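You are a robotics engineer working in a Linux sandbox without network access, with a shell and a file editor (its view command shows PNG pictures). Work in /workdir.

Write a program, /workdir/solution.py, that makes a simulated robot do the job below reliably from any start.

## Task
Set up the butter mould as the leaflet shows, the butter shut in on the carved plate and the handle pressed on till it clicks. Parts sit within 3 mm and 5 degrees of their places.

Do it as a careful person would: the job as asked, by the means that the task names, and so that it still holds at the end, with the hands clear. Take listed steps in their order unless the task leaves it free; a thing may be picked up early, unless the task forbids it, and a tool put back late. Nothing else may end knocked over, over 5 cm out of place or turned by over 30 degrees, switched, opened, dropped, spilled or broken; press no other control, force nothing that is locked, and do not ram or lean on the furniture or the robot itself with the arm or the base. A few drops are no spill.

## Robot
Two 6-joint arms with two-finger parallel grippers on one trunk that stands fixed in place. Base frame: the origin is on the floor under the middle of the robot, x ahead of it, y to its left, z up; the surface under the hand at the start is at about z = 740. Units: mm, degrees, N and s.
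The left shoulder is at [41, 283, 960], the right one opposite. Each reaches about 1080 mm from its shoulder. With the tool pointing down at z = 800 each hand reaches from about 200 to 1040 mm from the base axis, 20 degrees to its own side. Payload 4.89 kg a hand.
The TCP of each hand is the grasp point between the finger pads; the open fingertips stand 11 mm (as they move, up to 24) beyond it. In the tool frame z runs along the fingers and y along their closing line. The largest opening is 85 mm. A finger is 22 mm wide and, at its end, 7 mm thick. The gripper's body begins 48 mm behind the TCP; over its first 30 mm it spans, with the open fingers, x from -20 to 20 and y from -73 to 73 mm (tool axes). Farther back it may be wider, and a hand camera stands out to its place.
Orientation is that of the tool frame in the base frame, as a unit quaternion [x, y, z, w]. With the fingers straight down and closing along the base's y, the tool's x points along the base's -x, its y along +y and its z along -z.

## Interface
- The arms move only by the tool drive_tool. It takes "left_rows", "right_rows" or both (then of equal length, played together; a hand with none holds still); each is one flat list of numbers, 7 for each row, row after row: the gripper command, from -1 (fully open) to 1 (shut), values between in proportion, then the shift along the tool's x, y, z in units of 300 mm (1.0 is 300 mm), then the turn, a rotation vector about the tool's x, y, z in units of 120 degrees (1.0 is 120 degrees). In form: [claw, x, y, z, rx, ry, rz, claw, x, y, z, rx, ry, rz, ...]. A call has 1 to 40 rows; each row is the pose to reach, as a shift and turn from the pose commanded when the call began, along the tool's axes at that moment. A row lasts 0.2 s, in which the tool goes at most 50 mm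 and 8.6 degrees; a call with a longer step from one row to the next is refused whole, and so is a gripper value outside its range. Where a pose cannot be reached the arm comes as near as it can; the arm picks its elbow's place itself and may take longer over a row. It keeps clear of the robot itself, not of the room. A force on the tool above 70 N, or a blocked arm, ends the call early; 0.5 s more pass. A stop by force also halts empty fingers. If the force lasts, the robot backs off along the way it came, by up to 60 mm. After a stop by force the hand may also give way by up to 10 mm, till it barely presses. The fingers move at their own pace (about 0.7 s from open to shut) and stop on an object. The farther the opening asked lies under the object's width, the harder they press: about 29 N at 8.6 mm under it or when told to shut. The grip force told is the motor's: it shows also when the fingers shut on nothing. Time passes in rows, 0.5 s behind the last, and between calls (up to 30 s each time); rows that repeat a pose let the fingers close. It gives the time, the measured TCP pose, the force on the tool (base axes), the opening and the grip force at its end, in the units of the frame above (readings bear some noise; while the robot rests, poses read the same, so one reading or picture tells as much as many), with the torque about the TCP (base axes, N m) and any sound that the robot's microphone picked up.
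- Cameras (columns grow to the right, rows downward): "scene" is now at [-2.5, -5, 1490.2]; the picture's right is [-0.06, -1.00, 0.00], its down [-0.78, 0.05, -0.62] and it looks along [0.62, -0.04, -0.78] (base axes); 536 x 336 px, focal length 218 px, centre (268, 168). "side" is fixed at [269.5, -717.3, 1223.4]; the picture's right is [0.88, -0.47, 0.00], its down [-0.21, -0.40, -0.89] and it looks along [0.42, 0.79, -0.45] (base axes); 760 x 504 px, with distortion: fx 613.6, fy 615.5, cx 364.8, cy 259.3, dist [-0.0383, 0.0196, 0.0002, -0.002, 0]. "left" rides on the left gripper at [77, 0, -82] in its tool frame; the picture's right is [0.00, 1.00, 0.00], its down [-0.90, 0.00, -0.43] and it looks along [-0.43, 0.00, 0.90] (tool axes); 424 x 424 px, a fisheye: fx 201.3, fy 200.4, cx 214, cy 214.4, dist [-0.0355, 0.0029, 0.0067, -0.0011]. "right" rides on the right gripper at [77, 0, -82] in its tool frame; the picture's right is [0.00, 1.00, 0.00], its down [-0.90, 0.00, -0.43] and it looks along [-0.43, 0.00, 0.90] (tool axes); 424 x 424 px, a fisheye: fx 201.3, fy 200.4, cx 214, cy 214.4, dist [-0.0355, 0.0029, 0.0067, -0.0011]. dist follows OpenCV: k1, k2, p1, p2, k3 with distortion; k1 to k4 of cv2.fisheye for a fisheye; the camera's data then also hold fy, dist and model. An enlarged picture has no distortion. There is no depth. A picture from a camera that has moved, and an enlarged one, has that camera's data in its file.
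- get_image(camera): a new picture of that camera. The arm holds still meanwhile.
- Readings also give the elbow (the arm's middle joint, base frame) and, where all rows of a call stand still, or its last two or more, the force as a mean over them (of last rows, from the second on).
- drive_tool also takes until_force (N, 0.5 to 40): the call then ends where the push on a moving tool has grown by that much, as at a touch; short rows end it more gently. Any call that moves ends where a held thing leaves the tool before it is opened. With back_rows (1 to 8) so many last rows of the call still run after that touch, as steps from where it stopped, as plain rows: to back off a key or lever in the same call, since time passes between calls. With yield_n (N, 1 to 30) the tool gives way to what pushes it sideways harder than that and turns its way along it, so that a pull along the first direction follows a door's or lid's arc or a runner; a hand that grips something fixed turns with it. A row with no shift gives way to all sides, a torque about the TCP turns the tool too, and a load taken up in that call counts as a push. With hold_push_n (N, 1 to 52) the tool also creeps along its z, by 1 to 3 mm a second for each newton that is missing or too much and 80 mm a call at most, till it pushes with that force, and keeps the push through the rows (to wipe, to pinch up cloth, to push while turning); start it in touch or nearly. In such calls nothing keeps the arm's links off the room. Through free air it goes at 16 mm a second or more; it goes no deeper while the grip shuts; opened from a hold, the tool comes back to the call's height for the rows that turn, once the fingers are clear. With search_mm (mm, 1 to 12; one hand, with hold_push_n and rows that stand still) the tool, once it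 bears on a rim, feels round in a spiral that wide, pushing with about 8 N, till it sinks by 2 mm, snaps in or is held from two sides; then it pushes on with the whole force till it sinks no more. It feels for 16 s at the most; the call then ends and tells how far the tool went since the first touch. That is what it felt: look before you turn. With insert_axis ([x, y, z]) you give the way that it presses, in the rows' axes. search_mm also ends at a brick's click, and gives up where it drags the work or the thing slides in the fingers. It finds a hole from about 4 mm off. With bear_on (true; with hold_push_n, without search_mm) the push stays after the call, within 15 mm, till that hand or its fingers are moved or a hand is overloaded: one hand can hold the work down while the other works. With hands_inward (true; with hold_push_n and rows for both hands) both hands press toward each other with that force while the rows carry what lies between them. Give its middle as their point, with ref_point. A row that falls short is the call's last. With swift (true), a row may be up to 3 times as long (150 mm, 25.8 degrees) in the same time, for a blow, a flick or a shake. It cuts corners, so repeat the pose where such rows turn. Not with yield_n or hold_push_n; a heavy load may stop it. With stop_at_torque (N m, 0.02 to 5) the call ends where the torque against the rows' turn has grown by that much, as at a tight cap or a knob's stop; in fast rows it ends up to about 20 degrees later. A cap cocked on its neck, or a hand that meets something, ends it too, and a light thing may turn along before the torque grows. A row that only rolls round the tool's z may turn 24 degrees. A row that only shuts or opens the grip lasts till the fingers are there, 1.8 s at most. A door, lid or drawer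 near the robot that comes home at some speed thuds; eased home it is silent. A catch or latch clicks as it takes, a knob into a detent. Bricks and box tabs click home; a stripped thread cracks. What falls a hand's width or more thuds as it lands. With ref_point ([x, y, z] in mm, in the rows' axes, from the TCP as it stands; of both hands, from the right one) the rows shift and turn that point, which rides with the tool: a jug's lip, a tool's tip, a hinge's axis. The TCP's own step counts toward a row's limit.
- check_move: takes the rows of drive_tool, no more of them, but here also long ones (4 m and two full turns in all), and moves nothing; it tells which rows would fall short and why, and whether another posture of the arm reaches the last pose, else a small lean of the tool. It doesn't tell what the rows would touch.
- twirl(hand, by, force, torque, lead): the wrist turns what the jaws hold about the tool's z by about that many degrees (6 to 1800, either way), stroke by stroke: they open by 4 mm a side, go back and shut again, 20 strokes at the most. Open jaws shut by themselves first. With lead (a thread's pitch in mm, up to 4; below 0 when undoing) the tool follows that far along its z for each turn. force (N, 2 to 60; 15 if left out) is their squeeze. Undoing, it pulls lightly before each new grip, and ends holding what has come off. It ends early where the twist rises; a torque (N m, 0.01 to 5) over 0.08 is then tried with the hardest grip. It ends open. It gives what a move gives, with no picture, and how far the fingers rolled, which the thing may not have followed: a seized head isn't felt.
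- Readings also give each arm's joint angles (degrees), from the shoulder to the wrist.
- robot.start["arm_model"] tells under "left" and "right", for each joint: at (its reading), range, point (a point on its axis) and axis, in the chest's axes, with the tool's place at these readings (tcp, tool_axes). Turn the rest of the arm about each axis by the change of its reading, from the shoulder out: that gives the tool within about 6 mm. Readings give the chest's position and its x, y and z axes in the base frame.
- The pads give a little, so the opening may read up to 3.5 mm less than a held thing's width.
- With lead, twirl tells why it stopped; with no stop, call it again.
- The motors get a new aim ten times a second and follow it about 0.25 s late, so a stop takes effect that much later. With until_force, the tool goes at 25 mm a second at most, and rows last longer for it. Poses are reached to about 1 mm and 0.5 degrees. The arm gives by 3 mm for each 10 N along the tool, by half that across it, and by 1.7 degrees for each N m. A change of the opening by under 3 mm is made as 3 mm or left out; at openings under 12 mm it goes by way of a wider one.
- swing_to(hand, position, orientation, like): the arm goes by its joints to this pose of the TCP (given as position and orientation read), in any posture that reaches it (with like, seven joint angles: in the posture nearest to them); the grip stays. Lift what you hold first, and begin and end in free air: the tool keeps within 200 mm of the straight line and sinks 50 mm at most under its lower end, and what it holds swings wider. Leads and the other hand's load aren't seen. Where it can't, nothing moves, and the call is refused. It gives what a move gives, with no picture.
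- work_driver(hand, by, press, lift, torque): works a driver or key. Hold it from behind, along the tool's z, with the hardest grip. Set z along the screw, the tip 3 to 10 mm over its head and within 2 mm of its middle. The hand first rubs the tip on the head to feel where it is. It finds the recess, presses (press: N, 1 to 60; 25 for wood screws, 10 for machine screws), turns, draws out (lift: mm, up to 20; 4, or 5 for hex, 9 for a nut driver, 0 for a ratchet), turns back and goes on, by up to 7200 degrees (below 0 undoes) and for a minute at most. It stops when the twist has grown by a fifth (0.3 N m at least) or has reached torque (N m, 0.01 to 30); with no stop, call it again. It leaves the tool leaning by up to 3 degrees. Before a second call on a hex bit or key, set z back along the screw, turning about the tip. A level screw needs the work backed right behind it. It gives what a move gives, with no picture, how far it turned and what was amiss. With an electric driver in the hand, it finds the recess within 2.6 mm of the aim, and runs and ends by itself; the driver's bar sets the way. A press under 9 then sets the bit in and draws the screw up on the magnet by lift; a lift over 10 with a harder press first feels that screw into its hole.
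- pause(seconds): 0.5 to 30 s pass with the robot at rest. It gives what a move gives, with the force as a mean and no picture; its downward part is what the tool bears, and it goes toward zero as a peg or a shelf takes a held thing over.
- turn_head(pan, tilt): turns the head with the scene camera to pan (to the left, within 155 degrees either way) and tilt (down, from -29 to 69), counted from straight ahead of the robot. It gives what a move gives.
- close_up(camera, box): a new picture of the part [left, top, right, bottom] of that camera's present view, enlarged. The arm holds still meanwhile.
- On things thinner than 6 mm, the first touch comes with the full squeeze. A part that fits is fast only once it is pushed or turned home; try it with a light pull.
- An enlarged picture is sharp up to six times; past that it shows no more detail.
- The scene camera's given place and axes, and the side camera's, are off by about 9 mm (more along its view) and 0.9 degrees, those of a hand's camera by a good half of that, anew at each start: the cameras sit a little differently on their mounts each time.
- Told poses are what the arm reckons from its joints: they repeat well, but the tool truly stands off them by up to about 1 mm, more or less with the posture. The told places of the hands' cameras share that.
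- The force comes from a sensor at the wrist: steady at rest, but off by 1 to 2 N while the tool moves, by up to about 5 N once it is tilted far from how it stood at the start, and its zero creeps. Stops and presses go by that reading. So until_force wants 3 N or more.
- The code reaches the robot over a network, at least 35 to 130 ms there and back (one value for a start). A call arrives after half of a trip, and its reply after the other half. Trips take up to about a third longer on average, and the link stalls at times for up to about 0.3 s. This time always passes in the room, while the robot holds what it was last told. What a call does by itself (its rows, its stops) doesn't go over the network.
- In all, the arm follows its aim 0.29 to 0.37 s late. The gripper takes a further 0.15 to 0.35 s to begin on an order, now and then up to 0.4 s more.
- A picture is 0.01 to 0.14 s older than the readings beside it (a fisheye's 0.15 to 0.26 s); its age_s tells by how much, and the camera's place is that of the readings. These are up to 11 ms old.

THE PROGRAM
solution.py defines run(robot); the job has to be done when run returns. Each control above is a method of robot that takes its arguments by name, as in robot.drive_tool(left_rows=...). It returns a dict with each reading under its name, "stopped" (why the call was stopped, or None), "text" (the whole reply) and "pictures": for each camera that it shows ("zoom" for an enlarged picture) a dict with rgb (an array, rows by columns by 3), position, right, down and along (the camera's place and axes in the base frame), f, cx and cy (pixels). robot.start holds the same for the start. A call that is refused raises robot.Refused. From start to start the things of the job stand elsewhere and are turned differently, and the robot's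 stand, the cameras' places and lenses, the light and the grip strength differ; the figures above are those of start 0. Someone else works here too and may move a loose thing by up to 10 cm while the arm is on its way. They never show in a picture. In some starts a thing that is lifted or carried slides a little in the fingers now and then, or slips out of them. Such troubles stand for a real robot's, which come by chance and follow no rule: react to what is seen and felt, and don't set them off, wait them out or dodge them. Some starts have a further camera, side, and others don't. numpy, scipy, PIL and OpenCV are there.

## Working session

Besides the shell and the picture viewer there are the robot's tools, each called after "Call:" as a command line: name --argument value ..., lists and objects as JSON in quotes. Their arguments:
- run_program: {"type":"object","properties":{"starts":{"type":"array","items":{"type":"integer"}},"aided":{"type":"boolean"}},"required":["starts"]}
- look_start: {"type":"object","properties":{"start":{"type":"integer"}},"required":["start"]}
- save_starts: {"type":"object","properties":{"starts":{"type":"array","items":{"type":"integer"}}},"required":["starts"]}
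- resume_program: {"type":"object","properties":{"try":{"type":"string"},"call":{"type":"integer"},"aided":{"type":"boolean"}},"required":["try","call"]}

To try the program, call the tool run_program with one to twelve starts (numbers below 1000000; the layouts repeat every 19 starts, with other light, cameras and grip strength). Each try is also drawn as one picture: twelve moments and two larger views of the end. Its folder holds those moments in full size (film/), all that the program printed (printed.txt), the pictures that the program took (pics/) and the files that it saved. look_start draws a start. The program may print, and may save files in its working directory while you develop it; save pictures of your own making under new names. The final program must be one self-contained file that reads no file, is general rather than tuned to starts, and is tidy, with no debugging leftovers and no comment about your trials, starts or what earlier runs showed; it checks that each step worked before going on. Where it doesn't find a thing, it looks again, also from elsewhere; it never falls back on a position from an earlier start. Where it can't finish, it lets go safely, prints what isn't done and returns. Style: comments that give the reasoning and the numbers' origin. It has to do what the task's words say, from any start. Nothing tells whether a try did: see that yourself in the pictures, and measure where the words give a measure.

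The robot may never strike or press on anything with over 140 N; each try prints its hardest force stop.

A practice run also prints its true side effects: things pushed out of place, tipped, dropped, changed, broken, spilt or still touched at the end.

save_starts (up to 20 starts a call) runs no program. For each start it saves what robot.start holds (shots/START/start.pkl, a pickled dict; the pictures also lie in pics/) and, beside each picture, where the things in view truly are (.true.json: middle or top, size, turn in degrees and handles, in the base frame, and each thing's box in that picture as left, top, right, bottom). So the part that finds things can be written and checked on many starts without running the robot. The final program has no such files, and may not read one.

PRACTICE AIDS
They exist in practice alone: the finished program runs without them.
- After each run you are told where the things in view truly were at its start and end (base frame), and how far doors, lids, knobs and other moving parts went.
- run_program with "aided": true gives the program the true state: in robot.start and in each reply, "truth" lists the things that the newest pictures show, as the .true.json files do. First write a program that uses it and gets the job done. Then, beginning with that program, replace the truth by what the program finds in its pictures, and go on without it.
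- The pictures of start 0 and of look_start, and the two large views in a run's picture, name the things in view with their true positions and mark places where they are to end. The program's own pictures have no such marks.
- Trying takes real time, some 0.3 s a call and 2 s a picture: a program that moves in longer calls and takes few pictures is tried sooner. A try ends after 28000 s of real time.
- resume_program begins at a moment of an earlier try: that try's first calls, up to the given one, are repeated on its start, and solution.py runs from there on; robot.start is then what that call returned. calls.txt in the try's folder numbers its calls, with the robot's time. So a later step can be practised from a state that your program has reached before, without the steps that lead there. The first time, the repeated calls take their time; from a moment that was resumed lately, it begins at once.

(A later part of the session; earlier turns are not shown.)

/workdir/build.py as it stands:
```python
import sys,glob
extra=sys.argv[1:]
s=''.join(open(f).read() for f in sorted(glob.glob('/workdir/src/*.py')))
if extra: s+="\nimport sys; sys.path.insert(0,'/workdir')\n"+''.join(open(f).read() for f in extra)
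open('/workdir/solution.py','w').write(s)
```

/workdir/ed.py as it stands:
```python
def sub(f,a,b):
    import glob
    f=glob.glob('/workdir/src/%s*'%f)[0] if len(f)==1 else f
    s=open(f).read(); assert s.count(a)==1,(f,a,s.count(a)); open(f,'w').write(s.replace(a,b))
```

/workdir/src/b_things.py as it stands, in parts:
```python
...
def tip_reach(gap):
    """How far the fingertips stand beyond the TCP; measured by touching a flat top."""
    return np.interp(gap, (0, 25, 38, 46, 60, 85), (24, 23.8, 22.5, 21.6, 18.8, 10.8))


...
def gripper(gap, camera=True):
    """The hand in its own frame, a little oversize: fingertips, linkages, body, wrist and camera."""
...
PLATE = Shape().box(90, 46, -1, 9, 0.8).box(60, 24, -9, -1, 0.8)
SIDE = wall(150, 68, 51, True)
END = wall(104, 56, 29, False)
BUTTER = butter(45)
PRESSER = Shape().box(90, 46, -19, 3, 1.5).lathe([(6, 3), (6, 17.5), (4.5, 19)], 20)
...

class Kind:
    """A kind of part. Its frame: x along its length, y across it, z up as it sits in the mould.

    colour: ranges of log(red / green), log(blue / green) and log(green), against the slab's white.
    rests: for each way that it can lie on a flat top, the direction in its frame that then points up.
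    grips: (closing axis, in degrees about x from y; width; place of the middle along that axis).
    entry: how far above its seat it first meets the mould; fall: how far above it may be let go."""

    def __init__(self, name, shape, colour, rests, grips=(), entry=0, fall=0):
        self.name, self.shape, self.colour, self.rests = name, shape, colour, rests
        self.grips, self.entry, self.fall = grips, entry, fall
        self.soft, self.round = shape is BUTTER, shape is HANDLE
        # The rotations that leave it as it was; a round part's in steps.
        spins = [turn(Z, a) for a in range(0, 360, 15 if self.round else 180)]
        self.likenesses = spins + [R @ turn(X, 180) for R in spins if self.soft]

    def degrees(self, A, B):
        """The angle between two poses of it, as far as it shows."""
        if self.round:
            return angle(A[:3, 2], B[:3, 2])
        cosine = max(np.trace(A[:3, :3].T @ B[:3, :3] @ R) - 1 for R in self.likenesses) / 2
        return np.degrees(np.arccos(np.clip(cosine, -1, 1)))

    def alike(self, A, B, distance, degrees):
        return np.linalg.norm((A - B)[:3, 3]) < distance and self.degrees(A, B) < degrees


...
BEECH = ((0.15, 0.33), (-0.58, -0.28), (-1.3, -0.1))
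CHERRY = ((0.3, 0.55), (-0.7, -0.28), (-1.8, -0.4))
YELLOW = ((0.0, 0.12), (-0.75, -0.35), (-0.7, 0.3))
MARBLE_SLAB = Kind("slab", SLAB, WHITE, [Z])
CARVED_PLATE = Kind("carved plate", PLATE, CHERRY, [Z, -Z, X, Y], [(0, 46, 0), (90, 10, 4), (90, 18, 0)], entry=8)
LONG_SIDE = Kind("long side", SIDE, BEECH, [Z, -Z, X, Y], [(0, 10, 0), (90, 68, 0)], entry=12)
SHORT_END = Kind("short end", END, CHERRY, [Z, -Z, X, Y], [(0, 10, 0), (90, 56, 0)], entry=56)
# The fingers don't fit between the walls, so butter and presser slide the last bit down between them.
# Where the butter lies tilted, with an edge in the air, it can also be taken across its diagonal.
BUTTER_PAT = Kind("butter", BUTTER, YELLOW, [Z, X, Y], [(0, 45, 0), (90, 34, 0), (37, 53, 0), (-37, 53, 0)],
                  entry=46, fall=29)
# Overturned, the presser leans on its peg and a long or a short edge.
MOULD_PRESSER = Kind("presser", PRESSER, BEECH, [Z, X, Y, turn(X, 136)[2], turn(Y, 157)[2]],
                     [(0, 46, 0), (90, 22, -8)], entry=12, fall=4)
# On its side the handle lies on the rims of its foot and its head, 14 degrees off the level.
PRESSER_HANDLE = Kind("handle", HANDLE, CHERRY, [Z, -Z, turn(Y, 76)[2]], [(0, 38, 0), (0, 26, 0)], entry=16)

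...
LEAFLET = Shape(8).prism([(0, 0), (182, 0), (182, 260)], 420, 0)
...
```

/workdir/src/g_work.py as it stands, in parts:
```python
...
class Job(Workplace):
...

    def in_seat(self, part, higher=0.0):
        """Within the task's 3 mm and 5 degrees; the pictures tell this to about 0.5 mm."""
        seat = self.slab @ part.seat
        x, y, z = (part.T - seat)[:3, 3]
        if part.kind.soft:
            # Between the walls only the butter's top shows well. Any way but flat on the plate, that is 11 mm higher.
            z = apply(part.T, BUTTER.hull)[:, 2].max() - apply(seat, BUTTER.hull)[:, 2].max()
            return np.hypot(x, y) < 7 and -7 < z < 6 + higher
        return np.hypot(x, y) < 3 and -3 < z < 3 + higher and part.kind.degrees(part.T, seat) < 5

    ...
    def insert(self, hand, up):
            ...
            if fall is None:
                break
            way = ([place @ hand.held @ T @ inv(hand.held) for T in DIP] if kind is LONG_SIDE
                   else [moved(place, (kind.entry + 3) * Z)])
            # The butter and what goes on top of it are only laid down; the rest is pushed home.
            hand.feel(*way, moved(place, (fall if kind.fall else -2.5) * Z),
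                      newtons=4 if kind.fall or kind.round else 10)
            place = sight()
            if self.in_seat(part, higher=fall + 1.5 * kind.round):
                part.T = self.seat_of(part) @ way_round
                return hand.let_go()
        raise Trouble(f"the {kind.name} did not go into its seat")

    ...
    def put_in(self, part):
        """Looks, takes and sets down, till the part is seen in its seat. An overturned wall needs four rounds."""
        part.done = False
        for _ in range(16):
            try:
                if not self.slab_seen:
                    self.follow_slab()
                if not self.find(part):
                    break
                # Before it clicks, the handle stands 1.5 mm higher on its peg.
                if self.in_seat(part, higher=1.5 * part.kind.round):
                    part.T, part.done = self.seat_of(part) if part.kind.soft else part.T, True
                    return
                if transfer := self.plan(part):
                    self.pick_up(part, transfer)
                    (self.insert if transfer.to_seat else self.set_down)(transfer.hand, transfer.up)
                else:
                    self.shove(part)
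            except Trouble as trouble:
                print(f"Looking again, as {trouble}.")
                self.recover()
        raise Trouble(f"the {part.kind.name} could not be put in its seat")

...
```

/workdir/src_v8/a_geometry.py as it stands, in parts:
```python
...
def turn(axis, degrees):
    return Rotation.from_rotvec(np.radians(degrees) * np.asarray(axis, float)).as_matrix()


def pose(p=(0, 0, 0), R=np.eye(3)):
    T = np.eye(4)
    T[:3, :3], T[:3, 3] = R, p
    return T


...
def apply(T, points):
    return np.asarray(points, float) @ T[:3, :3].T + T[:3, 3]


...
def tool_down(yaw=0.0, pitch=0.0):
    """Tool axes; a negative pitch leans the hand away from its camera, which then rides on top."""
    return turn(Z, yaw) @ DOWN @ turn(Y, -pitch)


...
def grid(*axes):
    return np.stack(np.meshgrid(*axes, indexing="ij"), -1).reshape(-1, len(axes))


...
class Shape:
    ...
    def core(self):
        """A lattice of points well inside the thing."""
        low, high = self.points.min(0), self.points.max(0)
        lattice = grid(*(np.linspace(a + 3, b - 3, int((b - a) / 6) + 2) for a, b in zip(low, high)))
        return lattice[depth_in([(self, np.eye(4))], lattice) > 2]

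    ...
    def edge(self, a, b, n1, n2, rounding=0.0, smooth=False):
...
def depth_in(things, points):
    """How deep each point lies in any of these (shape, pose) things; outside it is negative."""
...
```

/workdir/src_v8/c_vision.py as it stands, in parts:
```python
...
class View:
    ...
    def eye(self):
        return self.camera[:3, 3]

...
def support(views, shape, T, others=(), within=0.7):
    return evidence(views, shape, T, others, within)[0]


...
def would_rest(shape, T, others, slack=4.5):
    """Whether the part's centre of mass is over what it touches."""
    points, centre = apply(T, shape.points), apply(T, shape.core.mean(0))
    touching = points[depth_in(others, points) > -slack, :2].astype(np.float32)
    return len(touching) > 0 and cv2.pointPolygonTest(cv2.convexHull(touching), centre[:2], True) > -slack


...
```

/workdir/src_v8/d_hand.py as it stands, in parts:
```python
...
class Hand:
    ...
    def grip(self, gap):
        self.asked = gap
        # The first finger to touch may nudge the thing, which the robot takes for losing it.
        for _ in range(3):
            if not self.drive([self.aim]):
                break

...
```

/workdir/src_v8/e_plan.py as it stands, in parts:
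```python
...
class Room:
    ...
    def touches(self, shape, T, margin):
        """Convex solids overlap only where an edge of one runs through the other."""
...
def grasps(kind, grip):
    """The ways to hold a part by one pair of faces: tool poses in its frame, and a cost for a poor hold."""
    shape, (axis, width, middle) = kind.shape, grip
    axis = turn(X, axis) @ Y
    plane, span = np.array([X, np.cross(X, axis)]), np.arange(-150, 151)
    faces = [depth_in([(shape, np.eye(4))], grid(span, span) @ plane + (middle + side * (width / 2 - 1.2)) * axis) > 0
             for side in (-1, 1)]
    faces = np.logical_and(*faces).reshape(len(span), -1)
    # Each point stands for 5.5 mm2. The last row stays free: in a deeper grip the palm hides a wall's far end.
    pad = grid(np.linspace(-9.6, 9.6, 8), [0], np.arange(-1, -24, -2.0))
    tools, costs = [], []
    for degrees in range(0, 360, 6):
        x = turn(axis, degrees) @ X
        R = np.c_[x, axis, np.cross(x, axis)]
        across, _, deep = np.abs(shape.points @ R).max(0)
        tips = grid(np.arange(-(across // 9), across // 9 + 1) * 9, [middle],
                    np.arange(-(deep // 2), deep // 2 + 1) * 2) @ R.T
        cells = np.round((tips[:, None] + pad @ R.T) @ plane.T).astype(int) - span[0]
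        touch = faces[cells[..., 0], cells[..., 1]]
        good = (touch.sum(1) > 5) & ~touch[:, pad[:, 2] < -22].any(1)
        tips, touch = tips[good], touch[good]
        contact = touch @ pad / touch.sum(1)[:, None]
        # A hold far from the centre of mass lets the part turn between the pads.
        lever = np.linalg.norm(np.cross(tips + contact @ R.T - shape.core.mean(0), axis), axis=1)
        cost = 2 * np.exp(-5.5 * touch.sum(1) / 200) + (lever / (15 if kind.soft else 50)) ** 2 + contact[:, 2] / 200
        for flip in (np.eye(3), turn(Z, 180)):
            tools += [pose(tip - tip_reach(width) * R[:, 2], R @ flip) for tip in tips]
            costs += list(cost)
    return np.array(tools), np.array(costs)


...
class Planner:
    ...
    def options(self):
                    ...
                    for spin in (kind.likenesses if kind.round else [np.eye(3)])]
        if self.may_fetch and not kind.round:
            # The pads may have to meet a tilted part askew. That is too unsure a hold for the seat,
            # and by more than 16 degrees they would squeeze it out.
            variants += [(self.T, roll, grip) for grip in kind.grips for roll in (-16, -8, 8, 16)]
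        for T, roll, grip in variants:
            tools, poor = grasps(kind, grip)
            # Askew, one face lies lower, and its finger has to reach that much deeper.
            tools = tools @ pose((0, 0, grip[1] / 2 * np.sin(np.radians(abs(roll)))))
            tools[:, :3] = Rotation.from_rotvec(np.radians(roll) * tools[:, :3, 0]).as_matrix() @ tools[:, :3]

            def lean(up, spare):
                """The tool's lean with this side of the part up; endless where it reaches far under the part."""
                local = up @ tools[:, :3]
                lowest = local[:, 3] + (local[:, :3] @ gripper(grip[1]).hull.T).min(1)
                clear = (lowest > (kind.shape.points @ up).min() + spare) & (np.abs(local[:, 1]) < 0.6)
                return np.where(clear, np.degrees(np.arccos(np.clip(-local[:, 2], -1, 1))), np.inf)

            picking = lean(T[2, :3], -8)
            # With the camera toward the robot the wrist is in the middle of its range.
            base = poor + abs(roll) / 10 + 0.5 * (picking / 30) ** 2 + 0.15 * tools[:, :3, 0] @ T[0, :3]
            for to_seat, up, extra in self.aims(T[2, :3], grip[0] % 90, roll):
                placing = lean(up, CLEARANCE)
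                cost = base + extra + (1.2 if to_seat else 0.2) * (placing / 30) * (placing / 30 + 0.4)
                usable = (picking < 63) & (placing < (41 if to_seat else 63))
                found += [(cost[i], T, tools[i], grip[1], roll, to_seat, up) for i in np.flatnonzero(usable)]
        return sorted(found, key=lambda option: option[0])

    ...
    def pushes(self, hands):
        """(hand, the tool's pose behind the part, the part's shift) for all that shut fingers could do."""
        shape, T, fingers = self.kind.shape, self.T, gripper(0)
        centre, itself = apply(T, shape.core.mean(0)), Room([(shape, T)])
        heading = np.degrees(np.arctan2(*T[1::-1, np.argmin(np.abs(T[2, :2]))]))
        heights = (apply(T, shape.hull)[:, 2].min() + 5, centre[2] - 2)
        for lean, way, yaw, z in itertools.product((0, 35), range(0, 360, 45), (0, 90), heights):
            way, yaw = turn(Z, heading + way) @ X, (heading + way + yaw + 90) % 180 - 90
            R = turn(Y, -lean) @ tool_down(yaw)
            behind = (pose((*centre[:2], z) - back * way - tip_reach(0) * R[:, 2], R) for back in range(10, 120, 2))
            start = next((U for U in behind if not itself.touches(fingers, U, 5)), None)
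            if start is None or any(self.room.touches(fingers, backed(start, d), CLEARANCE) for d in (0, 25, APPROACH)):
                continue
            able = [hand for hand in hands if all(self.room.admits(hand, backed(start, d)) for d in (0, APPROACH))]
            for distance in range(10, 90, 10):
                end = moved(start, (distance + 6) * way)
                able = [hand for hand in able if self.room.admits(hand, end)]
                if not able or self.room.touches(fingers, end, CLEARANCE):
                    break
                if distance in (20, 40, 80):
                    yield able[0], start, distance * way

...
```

```bash
cd /workdir && PYTHONPATH=. python3 - <<'EOF'
from ed import sub
sub('b','''class Kind:
    """A kind of part.''','''@dataclass(frozen=True)
class Grip:
    """A pair of faces to hold a part by. The closing axis is its y, turned about x and then about z."""
    width: int
    about_x: int = 0
    about_z: int = 0
    middle: int = 0      # the place of the faces' middle along that axis


class Kind:
    """A kind of part.''')
sub('b','''    grips: (closing axis, in degrees about x from y; width; place of the middle along that axis).
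''','')
sub('b','''CARVED_PLATE = Kind("carved plate", PLATE, CHERRY, [Z, -Z, X, Y], [(0, 46, 0), (90, 10, 4), (90, 18, 0)], entry=8)
LONG_SIDE = Kind("long side", SIDE, BEECH, [Z, -Z, X, Y], [(0, 10, 0), (90, 68, 0)], entry=12)
SHORT_END = Kind("short end", END, CHERRY, [Z, -Z, X, Y], [(0, 10, 0), (90, 56, 0)], entry=56)''','''CARVED_PLATE = Kind("carved plate", PLATE, CHERRY, [Z, -Z, X, Y],
                    [Grip(46), Grip(10, 90, middle=4), Grip(18, 90)], entry=8)
LONG_SIDE = Kind("long side", SIDE, BEECH, [Z, -Z, X, Y], [Grip(10), Grip(68, 90)], entry=12)
SHORT_END = Kind("short end", END, CHERRY, [Z, -Z, X, Y], [Grip(10), Grip(56, 90)], entry=56)''')
sub('b','''BUTTER_PAT = Kind("butter", BUTTER, YELLOW, [Z, X, Y], [(0, 45, 0), (90, 34, 0), (37, 53, 0), (-37, 53, 0)],
                  entry=46, fall=29)
# Overturned, the presser leans on its peg and a long or a short edge.
MOULD_PRESSER = Kind("presser", PRESSER, BEECH, [Z, X, Y, turn(X, 136)[2], turn(Y, 157)[2]],
                     [(0, 46, 0), (90, 22, -8)], entry=12, fall=4)''','''BUTTER_PAT = Kind("butter", BUTTER, YELLOW, [Z, X, Y],
                  [Grip(45), Grip(34, 90), Grip(53, 37), Grip(53, -37)], entry=46, fall=29)
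# Overturned, the presser leans on its peg and a long or a short edge. The peg can be gripped from any side,
# which helps where the hand has no room across the presser.
MOULD_PRESSER = Kind("presser", PRESSER, BEECH, [Z, X, Y, turn(X, 136)[2], turn(Y, 157)[2]],
                     [Grip(46), Grip(22, 90, middle=-8), *(Grip(12, about_z=a) for a in (0, 45, 90, 135))],
                     entry=12, fall=4)''')
sub('b','[(0, 38, 0), (0, 26, 0)], entry=16)','[Grip(38), Grip(26)], entry=16)')
sub('e','''    shape, (axis, width, middle) = kind.shape, grip
    axis = turn(X, axis) @ Y
    plane, span = np.array([X, np.cross(X, axis)]), np.arange(-150, 151)
    faces = [depth_in([(shape, np.eye(4))], grid(span, span) @ plane + (middle + side * (width / 2 - 1.2)) * axis) > 0
             for side in (-1, 1)]
    faces = np.logical_and(*faces).reshape(len(span), -1)
    # Each point stands for 5.5 mm2. The last row stays free: in a deeper grip the palm hides a wall's far end.
    pad = grid(np.linspace(-9.6, 9.6, 8), [0], np.arange(-1, -24, -2.0))
    tools, costs = [], []
    for degrees in range(0, 360, 6):
        x = turn(axis, degrees) @ X
        R = np.c_[x, axis, np.cross(x, axis)]
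        across, _, deep = np.abs(shape.points @ R).max(0)
        tips = grid(np.arange(-(across // 9), across // 9 + 1) * 9, [middle],
                    np.arange(-(deep // 2), deep // 2 + 1) * 2) @ R.T
        cells = np.round((tips[:, None] + pad @ R.T) @ plane.T).astype(int) - span[0]
        touch = faces[cells[..., 0], cells[..., 1]]
        good = (touch.sum(1) > 5) & ~touch[:, pad[:, 2] < -22].any(1)
        tips, touch = tips[good], touch[good]
        contact = touch @ pad / touch.sum(1)[:, None]
        # A hold far from the centre of mass lets the part turn between the pads.
        lever = np.linalg.norm(np.cross(tips + contact @ R.T - shape.core.mean(0), axis), axis=1)
        cost = 2 * np.exp(-5.5 * touch.sum(1) / 200) + (lever / (15 if kind.soft else 50)) ** 2 + contact[:, 2] / 200
        for flip in (np.eye(3), turn(Z, 180)):
            tools += [pose(tip - tip_reach(width) * R[:, 2], R @ flip) for tip in tips]
''','''    shape, frame = kind.shape, turn(Z, grip.about_z) @ turn(X, grip.about_x)
    axis, plane, span = frame[:, 1], frame.T[[0, 2]], np.arange(-150, 151)

    def solid(offset):
        points = grid(span, span) @ plane + (grip.middle + offset) * axis
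        return depth_in([(shape, np.eye(4))], points).reshape(len(span), -1) > 0

    faces = solid(1.2 - grip.width / 2) & solid(grip.width / 2 - 1.2)
    wider = solid(-3 - grip.width / 2) | solid(grip.width / 2 + 3)
    # Each point stands for 5.5 mm2. The last row stays free: in a deeper grip the palm hides a wall's far end.
    pad = grid(np.linspace(-9.6, 9.6, 8), [0], np.arange(-1, -24, -2.0))
    tools, costs = [], []
    for degrees in range(0, 360, 6):
        R = frame @ turn(Y, degrees)
        across, _, deep = np.abs(shape.points @ R).max(0)
        tips = grid(np.arange(-(across // 9), across // 9 + 1) * 9, [grip.middle],
                    np.arange(-(deep // 2), deep // 2 + 1) * 2) @ R.T
        touch, blocked = (mask[tuple(np.round((tips[:, None] + points @ R.T) @ plane.T - span[0]).astype(int).T)].T
                          for mask, points in ((faces, pad), (wider, pad + 2 * Z)))
        good = (touch.sum(1) > 5) & ~touch[:, pad[:, 2] < -22].any(1) & ~blocked.any(1)
        tips, touch = tips[good], touch[good]
        contact = touch @ pad / touch.sum(1)[:, None]
        # A hold far from the centre of mass lets the part turn between the pads.
        lever = np.linalg.norm(np.cross(tips + contact @ R.T - shape.core.mean(0), axis), axis=1)
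        cost = 2 * np.exp(-5.5 * touch.sum(1) / 200) + (lever / (15 if kind.soft else 50)) ** 2 + contact[:, 2] / 200
        for flip in (np.eye(3), turn(Z, 180)):
            tools += [pose(tip - tip_reach(grip.width) * R[:, 2], R @ flip) for tip in tips]
''')
sub('e','pose((0, 0, grip[1] / 2','pose((0, 0, grip.width / 2')
sub('e','gripper(grip[1]).hull','gripper(grip.width).hull')
sub('e','grip[0] % 90, roll','grip.about_x % 90, roll')
sub('e','tools[i], grip[1], roll','tools[i], grip.width, roll')
sub('e','''        for lean, way, yaw, z in itertools.product((0, 35), range(0, 360, 45), (0, 90), heights):
            way, yaw = turn(Z, heading + way) @ X, (heading + way + yaw + 90) % 180 - 90
            R = turn(Y, -lean) @ tool_down(yaw)
''','''        # Upright; leaning back for more reach; leaning to either side, to get in beside something tall.
        leans = np.eye(3), turn(Y, -35), turn(X, -25), turn(X, 25)
        for lean, way, yaw, z in itertools.product(leans, range(0, 360, 45), (0, 90), heights):
            way, R = turn(Z, heading + way) @ X, lean @ tool_down((heading + way + yaw + 90) % 180 - 90)
''')
sub('c','''    """Whether the part's centre of mass is over what it touches."""
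    points, centre = apply(T, shape.points), apply(T, shape.core.mean(0))
    touching = points[depth_in(others, points) > -slack, :2].astype(np.float32)
''','''    """Whether the part's centre of mass is over what it touches. On the steep leaflet there are only drawings."""
    points, centre = apply(T, shape.points), apply(T, shape.core.mean(0))
    ground = [thing for thing in others if thing[0] is not LEAFLET]
    touching = points[depth_in(ground, points) > -slack, :2].astype(np.float32)
''')
sub('g','''    def in_seat(self, part, higher=0.0):''','''    def in_seat(self, part, higher=0.0, wider=0.0):''')
sub('g','''        return np.hypot(x, y) < 3 and -3 < z''','''        return np.hypot(x, y) < 3 + wider and -3 < z''')
sub('g','''            if self.in_seat(part, higher=fall + 1.5 * kind.round):
''','''            # The handle's bore is too close a fit for the arm. Once it is on the peg's chamfer, it finds its own way.
            if self.in_seat(part, higher=11.5 if kind.round else fall):
''')
sub('g','''                # Before it clicks, the handle stands 1.5 mm higher on its peg.
                if self.in_seat(part, higher=1.5 * part.kind.round):
''','''                # Before it clicks, the handle stands 1.5 mm higher on its peg, and the presser is yet to be centred.
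                if self.in_seat(part, higher=1.5 * part.kind.round, wider=2 * part.kind.round):
''')
EOF
cat t12.py; cat t45.py; time python3 t12.py q 2 9 11
```

```text
# offline planner test on true layouts
exec(open('load.py').read())
class R: pass
def true_pose(t,kind):
    return pose(t['centre'],turn(Z,t['yaw'])@turn(Y,t['tilt'] if kind.round else 0))
def mkjob(s):
    r=R(); r.start=pickle.load(open(f'shots/{s}/start.pkl','rb')); j=Job(r); tr=truth(s)
    j.furnish(pose(np.array(tr['grooved marble slab']['centre'])+13*Z))
    j.fixed.update({rack: j.fixed[BOARD] @ T for rack, T in RACKS.items()})
    for p,sl in zip(j.parts[1:5],SLOTS): p.T=j.fixed[BOARD]@sl
    for p in j.parts:
        if p.T is None: p.T=true_pose(tr[NAMES[p.kind.name]],p.kind)
    return j,tr
def solve(j,p,verbose=True):
    for k in range(5):
        t0=time.time(); pl=j.planner(p); t=next(pl.transfers(j.hands_for(p.T[:3,3])),None)
        if t is None: print('   ',p.kind.name,'NO PLAN',eul(p.T),round(time.time()-t0)); return
        g=next(pl.goals(t.hand,t.to_seat,t.up,t.held,t.width,t.pick)); pl_=g@inv(t.held)
        if verbose or not t.to_seat or angle(t.pick[:3,2],-Z)>10: print('   ',p.kind.name,t.hand.name,'seat' if t.to_seat else 'to %s up %s'%((g-j.slab)[:2,3].round(),t.up),'roll',t.roll,'w',t.width,t.opening,'lean %.0f>%.0f yaw %.0f>%.0f'%(angle(t.pick[:3,2],-Z),angle(pl_[:3,2],-Z),yaw_of(t.pick),yaw_of(pl_)),'held',t.held[:3,3].round(),'%.0fs'%(time.time()-t0))
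        p.T=g
        if t.to_seat: return
if __name__=='__main__':
  for s in map(int,sys.argv[2:]):
    j,tr=mkjob(s); print(s)
    for p in j.parts:
        solve(j,p,sys.argv[1]=='v'); p.T=j.slab@p.seat; p.done=True
# offline stress: random fallen poses of any part; planner chain incl. shoves.  t45.py seed count
import sys,warnings; warnings.simplefilter('ignore')
av=sys.argv; sys.argv=['x','0','0']; exec(open('t34.py').read().split("if __name__=='__main__':\n    rng")[0])
def fallen(j,p,rng):
    others=j.things(p); a,b=p.T[:3,3],(j.slab@p.seat)[:3,3]
    for _ in range(500):
        rest=p.kind.rests[rng.integers(len(p.kind.rests))] if rng.random()<.5 else (Y if not p.kind.round else p.kind.rests[2])
        R=turn(Z,rng.uniform(0,360))@swing(rest,Z); c=a+(b-a)*rng.random()+rng.normal(0,45,3)
        T=pose((c[0],c[1],900),R); P=apply(T,p.kind.shape.points); d=900-P[:,2].min()
        for z in np.arange(850,739,-1.0):
            T=pose((c[0],c[1],z+d),R)
            if depth_in(others,apply(T,p.kind.shape.points)).max()>0 or any(depth_in([(p.kind.shape,T)],apply(U,s.points)).max()>0 for s,U in others): break
        T=moved(T,Z*0.8)
        if would_rest(p.kind.shape,T,others,2): return T
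def chain(j,p):
    out=[]
    for k in range(8):
        t=j.plan(p)
        if t is None:
            s=next((s for s in j.planner(p).shoves(j.hands_for(p.T[:3,3])) if p.untried(s[1])),None)
            if s is None: return out+['STUCK']
            p.missed+=(s[1],); out.append('shove%s'%s[2].round()); T=moved(p.T,s[2])
            if not sticks_in(p.kind.shape,T,j.things(p)): p.T=T
            continue
        h=t.hand; h.asked=h.gap=t.opening; p.T=p.home=t.pick@t.held; p.missed=()
        j.travel(h,backed(t.pick,APPROACH)); h.go(moved(t.pick,LIFT*Z)); h.load,h.held,h.gap,h.asked=p,t.held,t.width,0; p.T=h.aim@h.held
        g=j.carry(h,t.to_seat,t.up); p.T=g; h.load=None; h.asked=h.gap=t.width+RELEASE; h.go(backed(moved(g@inv(t.held),t.to_seat*p.kind.fall*Z),APPROACH))
        if not t.to_seat:
            up=resting_side(p.kind,g[2,:3]); R=swing(g[:3,:3]@up,Z)@g[:3,:3]
            if p.kind.round:
                y=unit(np.cross(Z+1e-3*X,R[:,2])); R=np.c_[np.cross(y,R[:,2]),y,R[:,2]]
            p.T=pose(g[:3,3],R); p.T=moved(p.T,(apply(g,p.kind.shape.points)[:,2].min()-apply(p.T,p.kind.shape.points)[:,2].min())*Z)
        out.append('%s%s r%d l%.0f'%(h.name[0],'S' if t.to_seat else '',t.roll,angle(t.pick[:3,2],-Z)))
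        if t.to_seat: return out
    return out+['ENDLESS']
if __name__=='__main__':
  for i in range(int(av[1]),int(av[1])+int(av[2])):
    rng=np.random.default_rng(i); s=int(rng.integers(19)); j,tr=mkjob(s); fake(j)
    t=tr.get('butter mould leaflet')
    if t: j.fixed[LEAFLET]=pose((t['centre'][0]-96,t['centre'][1],740),turn(Z,t['yaw']+90))
    k=int(rng.integers(8))
    for p in j.parts[:k]: p.T=j.slab@p.seat; p.done=True
    p=j.parts[k]; T=p.T=fallen(j,p,rng); t0=time.time()
    if p.kind.round:
        y=unit(np.cross(Z+1e-3*X,T[:3,2])); p.T=pose(T[:3,3],np.c_[np.cross(y,T[:3,2]),y,T[:3,2]])
    try: o=chain(j,p)
    except Trouble as e: o=['FAIL',str(e)]
    print(i,s,k,p.kind.name,fmt(T),'rel',(T-j.slab)[:3,3].round(),o,'%.0fs'%(time.time()-t0),flush=True)
2
9
11
real	0m36.365s
user	0m44.023s
sys	0m2.506s
```

```bash
cd /workdir && (python3 t12.py v 0 1 2 3 4 5 6 7 8 9 > /tmp/a.txt & python3 t12.py v 10 11 12 13 14 15 16 17 18 > /tmp/b.txt; wait); cat /tmp/a.txt /tmp/b.txt | grep -v "long side\|short end" | grep -v "seat roll 0 w \(46 70\|45 69\|38 62\) lean [0-6]>[0-6] "
```

```text
0
1
    handle right seat roll 0 w 38 62 lean 57>18 yaw 108>0 held [ 0.  0. 16.] 1s
2
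    butter right seat roll 0 w 45 55 lean 0>0 yaw 14>90 held [-0.  0. 24.] 1s
    presser right seat roll 0 w 12 36 lean 0>0 yaw -45>45 held [-9.  0. 28.] 2s
3
4
5
    butter right seat roll 0 w 45 69 lean 18>18 yaw -91>-90 held [-18.  -0.  22.] 5s
6
7
8
    handle right to [-200. -230.] up [0. 0. 1.] roll 0 w 38 62 lean 26>54 yaw -110>-90 held [ 9.  0. 22.] 3s
9
    handle right seat roll 0 w 38 48 lean 0>0 yaw -1>0 held [ 0.  0. 14.] 1s
10
11
    presser right seat roll 0 w 46 56 lean 0>0 yaw 28>90 held [27.  0. 14.] 2s
12
13
    presser right seat roll 0 w 46 70 lean 12>12 yaw 71>90 held [-27.  -0.  22.] 11s
    handle right seat roll 0 w 38 62 lean 58>18 yaw -104>0 held [ 0.  0. 16.] 1s
14
    handle right to [-200. -230.] up [-0.97  0.    0.24] roll 0 w 26 36 lean 42>62 yaw -51>-60 held [ 9.  0. 34.] 3s
    handle right seat roll 0 w 38 62 lean 58>18 yaw 120>0 held [ 0.  0. 16.] 1s
15
16
    carved plate right seat roll 0 w 46 70 lean 12>12 yaw -99>-90 held [18.  0. 30.] 8s
17
18
    handle right to [-200.  160.] up [-0.97  0.    0.24] roll 0 w 26 50 lean 42>62 yaw -1>150 held [ 9.  0. 28.] 1s
    handle left seat roll 0 w 38 62 lean 53>24 yaw -41>-0 held [-0. -0. 22.] 1s
```

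```bash
cd /workdir && PYTHONPATH=. python3 - <<'EOF'
from ed import sub
sub('e','''        good = (touch.sum(1) > 5) & ~touch[:, pad[:, 2] < -22].any(1) & ~blocked.any(1)
''','''        good = ((touch.sum(1) > 5) & touch[:, np.abs(pad[:, 0]) < 5].any(1)
                & ~touch[:, pad[:, 2] < -22].any(1) & ~blocked.any(1))
''')
sub('e','''    # Each point stands for 5.5 mm2. The last row stays free: in a deeper grip the palm hides a wall's far end.
''','''    # Each point stands for 5.5 mm2. The pad's rim alone is no hold, and its last row stays free,
    # since in a deeper grip the palm hides a wall's far end.
''')
EOF
(python3 t12.py v 0 1 2 3 4 5 6 7 8 9 > /tmp/a.txt & python3 t12.py v 10 11 12 13 14 15 16 17 18 > /tmp/b.txt; wait); cat /tmp/a.txt /tmp/b.txt | grep -v "long side\|short end" | grep -v "seat roll 0 w \(46 70\|45 69\|38 62\) lean [0-6]>[0-6] " | tr '\n' '|' | sed 's/|\([0-9]\)/\n\1/g' | grep '|'
(python3 t45.py 0 40 > /tmp/c.txt & python3 t45.py 40 40 > /tmp/d.txt; wait); cat /tmp/c.txt /tmp/d.txt | cut -c1-200 | grep -i "presser\|STUCK\|FAIL\|ENDLESS\|shove"
```

```text
1|    handle right seat roll 0 w 38 62 lean 57>18 yaw 108>0 held [ 0.  0. 16.] 1s
2|    butter right seat roll 0 w 45 55 lean 0>0 yaw 14>90 held [-0.  0. 24.] 1s|    presser right seat roll 0 w 12 36 lean 6>6 yaw -45>45 held [-0. -0. 30.] 2s
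5|    butter right seat roll 0 w 45 69 lean 18>18 yaw -91>-90 held [-18.  -0.  22.] 6s
8|    handle right to [-200. -230.] up [0. 0. 1.] roll 0 w 38 62 lean 26>54 yaw -110>-90 held [ 9.  0. 22.] 2s
9|    handle right seat roll 0 w 38 48 lean 0>0 yaw -1>0 held [ 0.  0. 14.] 1s
11|    presser right seat roll 0 w 46 56 lean 0>0 yaw 28>90 held [27.  0. 14.] 1s
13|    presser right seat roll 0 w 46 70 lean 12>12 yaw 71>90 held [-27.  -0.  22.] 11s|    handle right seat roll 0 w 38 62 lean 58>18 yaw -104>0 held [ 0.  0. 16.] 1s
14|    handle right to [-200. -230.] up [-0.97  0.    0.24] roll 0 w 26 36 lean 42>62 yaw -51>-60 held [ 9.  0. 34.] 3s|    handle right seat roll 0 w 38 62 lean 58>18 yaw 120>0 held [ 0.  0. 16.] 1s
16|    carved plate right seat roll 0 w 46 70 lean 12>12 yaw -99>-90 held [18.  0. 30.] 8s
18|    handle right to [-200.  160.] up [-0.97  0.    0.24] roll 0 w 26 50 lean 42>62 yaw -1>150 held [ 9.  0. 28.] 1s|    handle left seat roll 0 w 38 62 lean 53>24 yaw -41>-0 held [-0. -0. 22.] 1s|
5 12 6 presser [856.1 -92.2 774.8 90.0 0.0 -174.5] rel [ 171. -142.   -3.] ['l r0 l30', 'rS r0 l0'] 13s
9 8 6 presser [703.2 -7.6 852.8 0.0 0.0 -80.1] rel [18. 42. 75.] ['rS r0 l0'] 6s
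13 17 6 presser [753.8 -143.9 772.1 180.0 23.0 174.5] rel [119. -94.  -6.] ['r r0 l13', 'r r0 l42', 'rS r0 l0'] 16s
14 2 6 presser [747.4 -71.8 772.1 -180.0 23.0 -97.7] rel [ -38. -122.   -6.] ['r r0 l13', 'r r0 l42', 'rS r0 l0'] 12s
17 14 6 presser [772.9 -90.4 774.8 90.0 0.0 91.5] rel [ 88. -90.  -3.] ['r r0 l30', 'r r0 l42', 'rS r0 l0'] 15s
21 5 6 presser [841.3 -59.0 774.8 90.0 -0.0 -104.5] rel [ 106. -159.   -3.] ['r r0 l30', 'lS r0 l0'] 9s
28 12 6 presser [860.7 -107.6 774.8 90.0 0.0 -84.3] rel [ 176. -158.   -3.] ['r r0 l30', 'rS r0 l0'] 13s
42 1 6 presser [810.6 -25.0 772.1 180.0 23.0 -17.9] rel [126.  25.  -6.] ['r r0 l13', 'l r0 l30', 'rS r0 l0'] 18s
50 14 6 presser [721.8 -35.8 878.8 63.7 -90.0 0.0] rel [ 37. -36. 101.] ['r r0 l42', 'rS r0 l0'] 11s
55 18 6 presser [779.1 -57.0 774.8 90.0 -0.0 78.6] rel [  44. -157.   -3.] ['l r0 l30', 'l r0 l42', 'lS r0 l0'] 17s
72 18 6 presser [728.9 86.3 866.8 41.1 -90.0 0.0] rel [ -6. -14.  89.] ['l r0 l42', 'lS r0 l0'] 11s
76 10 6 presser [461.0 -9.5 763.8 90.0 0.0 80.4] rel [-124.  -59.  -14.] ['r r0 l30', 'r r0 l42', 'rS r0 l0'] 11s
77 1 6 presser [810.6 -33.2 774.8 90.0 -0.0 87.8] rel [126.  17.  -3.] ['l r0 l30', 'r r0 l30', 'rS r0 l0'] 14s
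```

```bash
cd /workdir && sed -e 's/c=a+(b-a)\*rng.random()+rng.normal(0,45,3)/c=a+rng.normal(0,25,3)/' -e 's/if rng.random()<.5 else (Y if not p.kind.round else p.kind.rests\[2\])/if rng.random()<.6 else Z/' -e 's/s=int(rng.integers(19));/s,k=CASES[i%len(CASES)];/' -e '/^    k=int(rng.integers(8))/d' -e 's/^def fallen/CASES=[(2,6),(9,6),(11,6),(5,5),(16,0),(13,6),(3,6),(3,7),(8,7),(14,7),(13,7),(3,0)]\ndef fallen/' t45.py > t51.py && (python3 t51.py 0 24 > /tmp/c.txt & python3 t51.py 24 24 > /tmp/d.txt; wait); cat /tmp/c.txt /tmp/d.txt | cut -c1-230
```

```text
0 2 6 presser [967.0 -212.4 770.8 -0.0 0.0 97.1] rel [ 182. -262.   -7.] ['rS r0 l6'] 11s
1 9 6 presser [731.4 -195.4 769.9 136.0 0.0 51.9] rel [  96. -245.   -8.] ['r r-16 l38', 'r r0 l42', 'rS r0 l0'] 17s
2 11 6 presser [697.0 -169.0 770.8 -0.0 0.0 -66.9] rel [  62. -219.   -7.] ['rS r0 l0'] 4s
3 5 5 butter [933.8 -143.3 768.8 0.0 0.0 -71.5] rel [ 199. -243.   -9.] ['r r-8 l8', 'rS r0 l0'] 15s
4 16 0 carved plate [936.8 -216.0 796.8 62.8 -90.0 0.0] rel [ 152. -166.   19.] ['r r0 l42', 'rS r0 l0'] 8s
5 13 6 presser [914.8 32.5 770.8 0.0 0.0 -69.1] rel [130.  33.  -7.] ['lS r0 l6'] 4s
6 3 6 presser [943.6 -242.7 774.8 90.0 0.0 132.9] rel [ 159. -193.   -3.] ['r r0 l30', 'r r0 l42', 'rS r0 l0'] 14s
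7 3 7 handle [956.1 -195.3 772.8 0.0 0.0 -37.0] rel [ 171. -145.   -5.] ['rS r0 l6'] 3s
8 8 7 handle [899.2 -281.8 761.8 0.0 0.0 114.7] rel [ 214. -232.  -16.] ['rS r0 l0'] 1s
9 14 7 handle [915.6 -115.6 761.8 0.0 0.0 103.3] rel [ 231. -116.  -16.] ['rS r0 l0'] 1s
10 13 7 handle [528.5 -158.3 761.8 0.0 0.0 74.8] rel [-257. -158.  -16.] ['rS r0 l0'] 1s
11 3 0 carved plate [748.2 -306.4 774.8 90.0 0.0 -143.5] rel [ -37. -256.   -3.] ['r r0 l30', 'r r0 l36', 'rS r0 l0'] 11s
12 2 6 presser [969.1 -174.5 772.1 -180.0 23.0 -111.8] rel [ 184. -225.   -6.] ['r r-16 l17', 'r r0 l42', 'rS r0 l0'] 28s
13 9 6 presser [788.0 -216.3 770.8 -0.0 0.0 -52.1] rel [ 153. -266.   -7.] ['rS r0 l0'] 4s
14 11 6 presser [718.7 -287.1 869.8 0.0 0.0 129.9] rel [  84. -337.   92.] ['rS r0 l6'] 3s
15 5 5 butter [912.2 -155.4 768.8 -0.0 0.0 -66.3] rel [ 177. -255.   -9.] ['rS r0 l0'] 1s
16 16 0 carved plate [954.1 -226.8 760.8 0.0 0.0 55.8] rel [ 169. -177.  -17.] ['rS r0 l0'] 2s
17 13 6 presser [907.5 -9.5 770.8 0.0 0.0 58.0] rel [123. -10.  -7.] ['rS r0 l6'] 3s
18 3 6 presser [919.3 -217.7 796.8 101.1 -90.0 0.0] rel [ 134. -168.   19.] ['r r0 l42', 'rS r0 l0'] 7s
19 3 7 handle [947.5 -156.2 772.8 180.0 -0.0 -81.4] rel [ 163. -106.   -5.] ['r r0 l42', 'rS r0 l58'] 3s
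20 8 7 handle [915.9 -213.6 761.8 0.0 0.0 43.8] rel [ 231. -164.  -16.] ['rS r0 l0'] 1s
21 14 7 handle [912.3 -89.8 761.8 0.0 0.0 -141.9] rel [227. -90. -16.] ['rS r0 l6'] 1s
22 13 7 handle [532.4 -128.8 761.8 -180.0 -0.0 -148.1] rel [-253. -129.  -16.] ['r r0 l42', 'rS r0 l58'] 3s
23 3 0 carved plate [776.1 -278.2 760.8 0.0 0.0 72.6] rel [  -9. -228.  -17.] ['rS r0 l0'] 4s
24 2 6 presser [946.3 -223.5 769.9 136.0 0.0 -153.1] rel [ 161. -273.   -8.] ['r r16 l46', 'r r0 l42', 'rS r0 l0'] 23s
25 9 6 presser [707.1 -217.5 771.1 -180.0 23.0 -102.0] rel [  72. -268.   -7.] ['r r0 l13', 'r r0 l30', 'rS r0 l0'] 24s
26 11 6 presser [797.1 -180.8 774.8 90.0 0.0 24.3] rel [ 162. -231.   -3.] ['r r0 l30', 'r r0 l42', 'rS r0 l0'] 14s
27 5 5 butter [915.8 -122.4 768.8 0.0 0.0 10.6] rel [ 181. -222.   -9.] ['rS r0 l0'] 5s
28 16 0 carved plate [971.2 -235.1 760.8 0.0 0.0 -41.4] rel [ 186. -185.  -17.] ['rS r0 l6'] 4s
29 13 6 presser [916.8 23.6 774.8 90.0 0.0 -173.1] rel [132.  24.  -3.] ['lS r0 l60'] 1s
30 3 6 presser [941.7 -275.2 769.9 136.0 0.0 33.2] rel [ 157. -225.   -8.] ['r r-16 l38', 'r r0 l42', 'rS r0 l0'] 12s
31 3 7 handle [978.2 -197.3 772.8 0.0 0.0 24.4] rel [ 193. -147.   -5.] ['rS r0 l6'] 9s
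32 8 7 handle [924.3 -240.3 758.5 -0.0 76.0 135.8] rel [ 239. -190.  -20.] ['rS r0 l40'] 2s
33 14 7 handle [920.6 -125.4 761.8 -180.0 -0.0 -139.3] rel [ 236. -125.  -16.] ['r r0 l42', 'rS r0 l58'] 3s
34 13 7 handle [560.0 -148.9 761.8 0.0 0.0 87.4] rel [-225. -149.  -16.] ['rS r0 l0'] 0s
35 3 0 carved plate [779.4 -262.8 774.8 90.0 0.0 -23.4] rel [  -6. -213.   -3.] ['r r0 l30', 'r r0 l36', 'rS r0 l0'] 8s
36 2 6 presser [945.1 -187.0 774.8 90.0 0.0 -38.2] rel [ 160. -237.   -3.] ['r r0 l30', 'r r0 l42', 'rS r0 l0'] 10s
37 9 6 presser [731.1 -201.5 770.8 0.0 0.0 -121.8] rel [  96. -252.   -7.] ['rS r0 l0'] 2s
38 11 6 presser [761.4 -207.3 796.8 -100.7 -90.0 0.0] rel [ 126. -257.   19.] ['r r0 l42', 'rS r0 l0'] 9s
39 5 5 butter [926.3 -161.2 768.8 0.0 0.0 48.9] rel [ 191. -261.   -9.] ['rS r0 l0'] 7s
40 16 0 carved plate [958.1 -202.8 760.8 0.0 0.0 -110.4] rel [ 173. -153.  -17.] ['rS r0 l6'] 3s
41 13 6 presser [920.8 34.5 770.8 0.0 0.0 -83.5] rel [136.  35.  -7.] ['lS r0 l12'] 7s
42 3 6 presser [965.8 -244.5 770.8 0.0 0.0 158.0] rel [ 181. -194.   -7.] ['rS r0 l6'] 2s
43 3 7 handle [948.4 -195.7 772.8 0.0 0.0 15.8] rel [ 163. -146.   -5.] ['rS r0 l6'] 1s
44 8 7 handle [936.4 -203.4 758.5 0.0 76.0 146.1] rel [ 251. -153.  -20.] ['r r0 l22', 'rS r0 l0'] 6s
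45 14 7 handle [934.7 -120.3 761.8 0.0 0.0 -145.9] rel [ 250. -120.  -16.] ['rS r0 l6'] 1s
46 13 7 handle [541.2 -146.7 761.8 0.0 0.0 27.8] rel [-244. -147.  -16.] ['rS r0 l0'] 1s
47 3 0 carved plate [713.5 -347.5 760.8 -0.0 0.0 -88.7] rel [ -71. -298.  -17.] ['rS r0 l0'] 3s
```

```bash
cd /workdir && python3 build.py devrun.py
```

```text
(no output)
```

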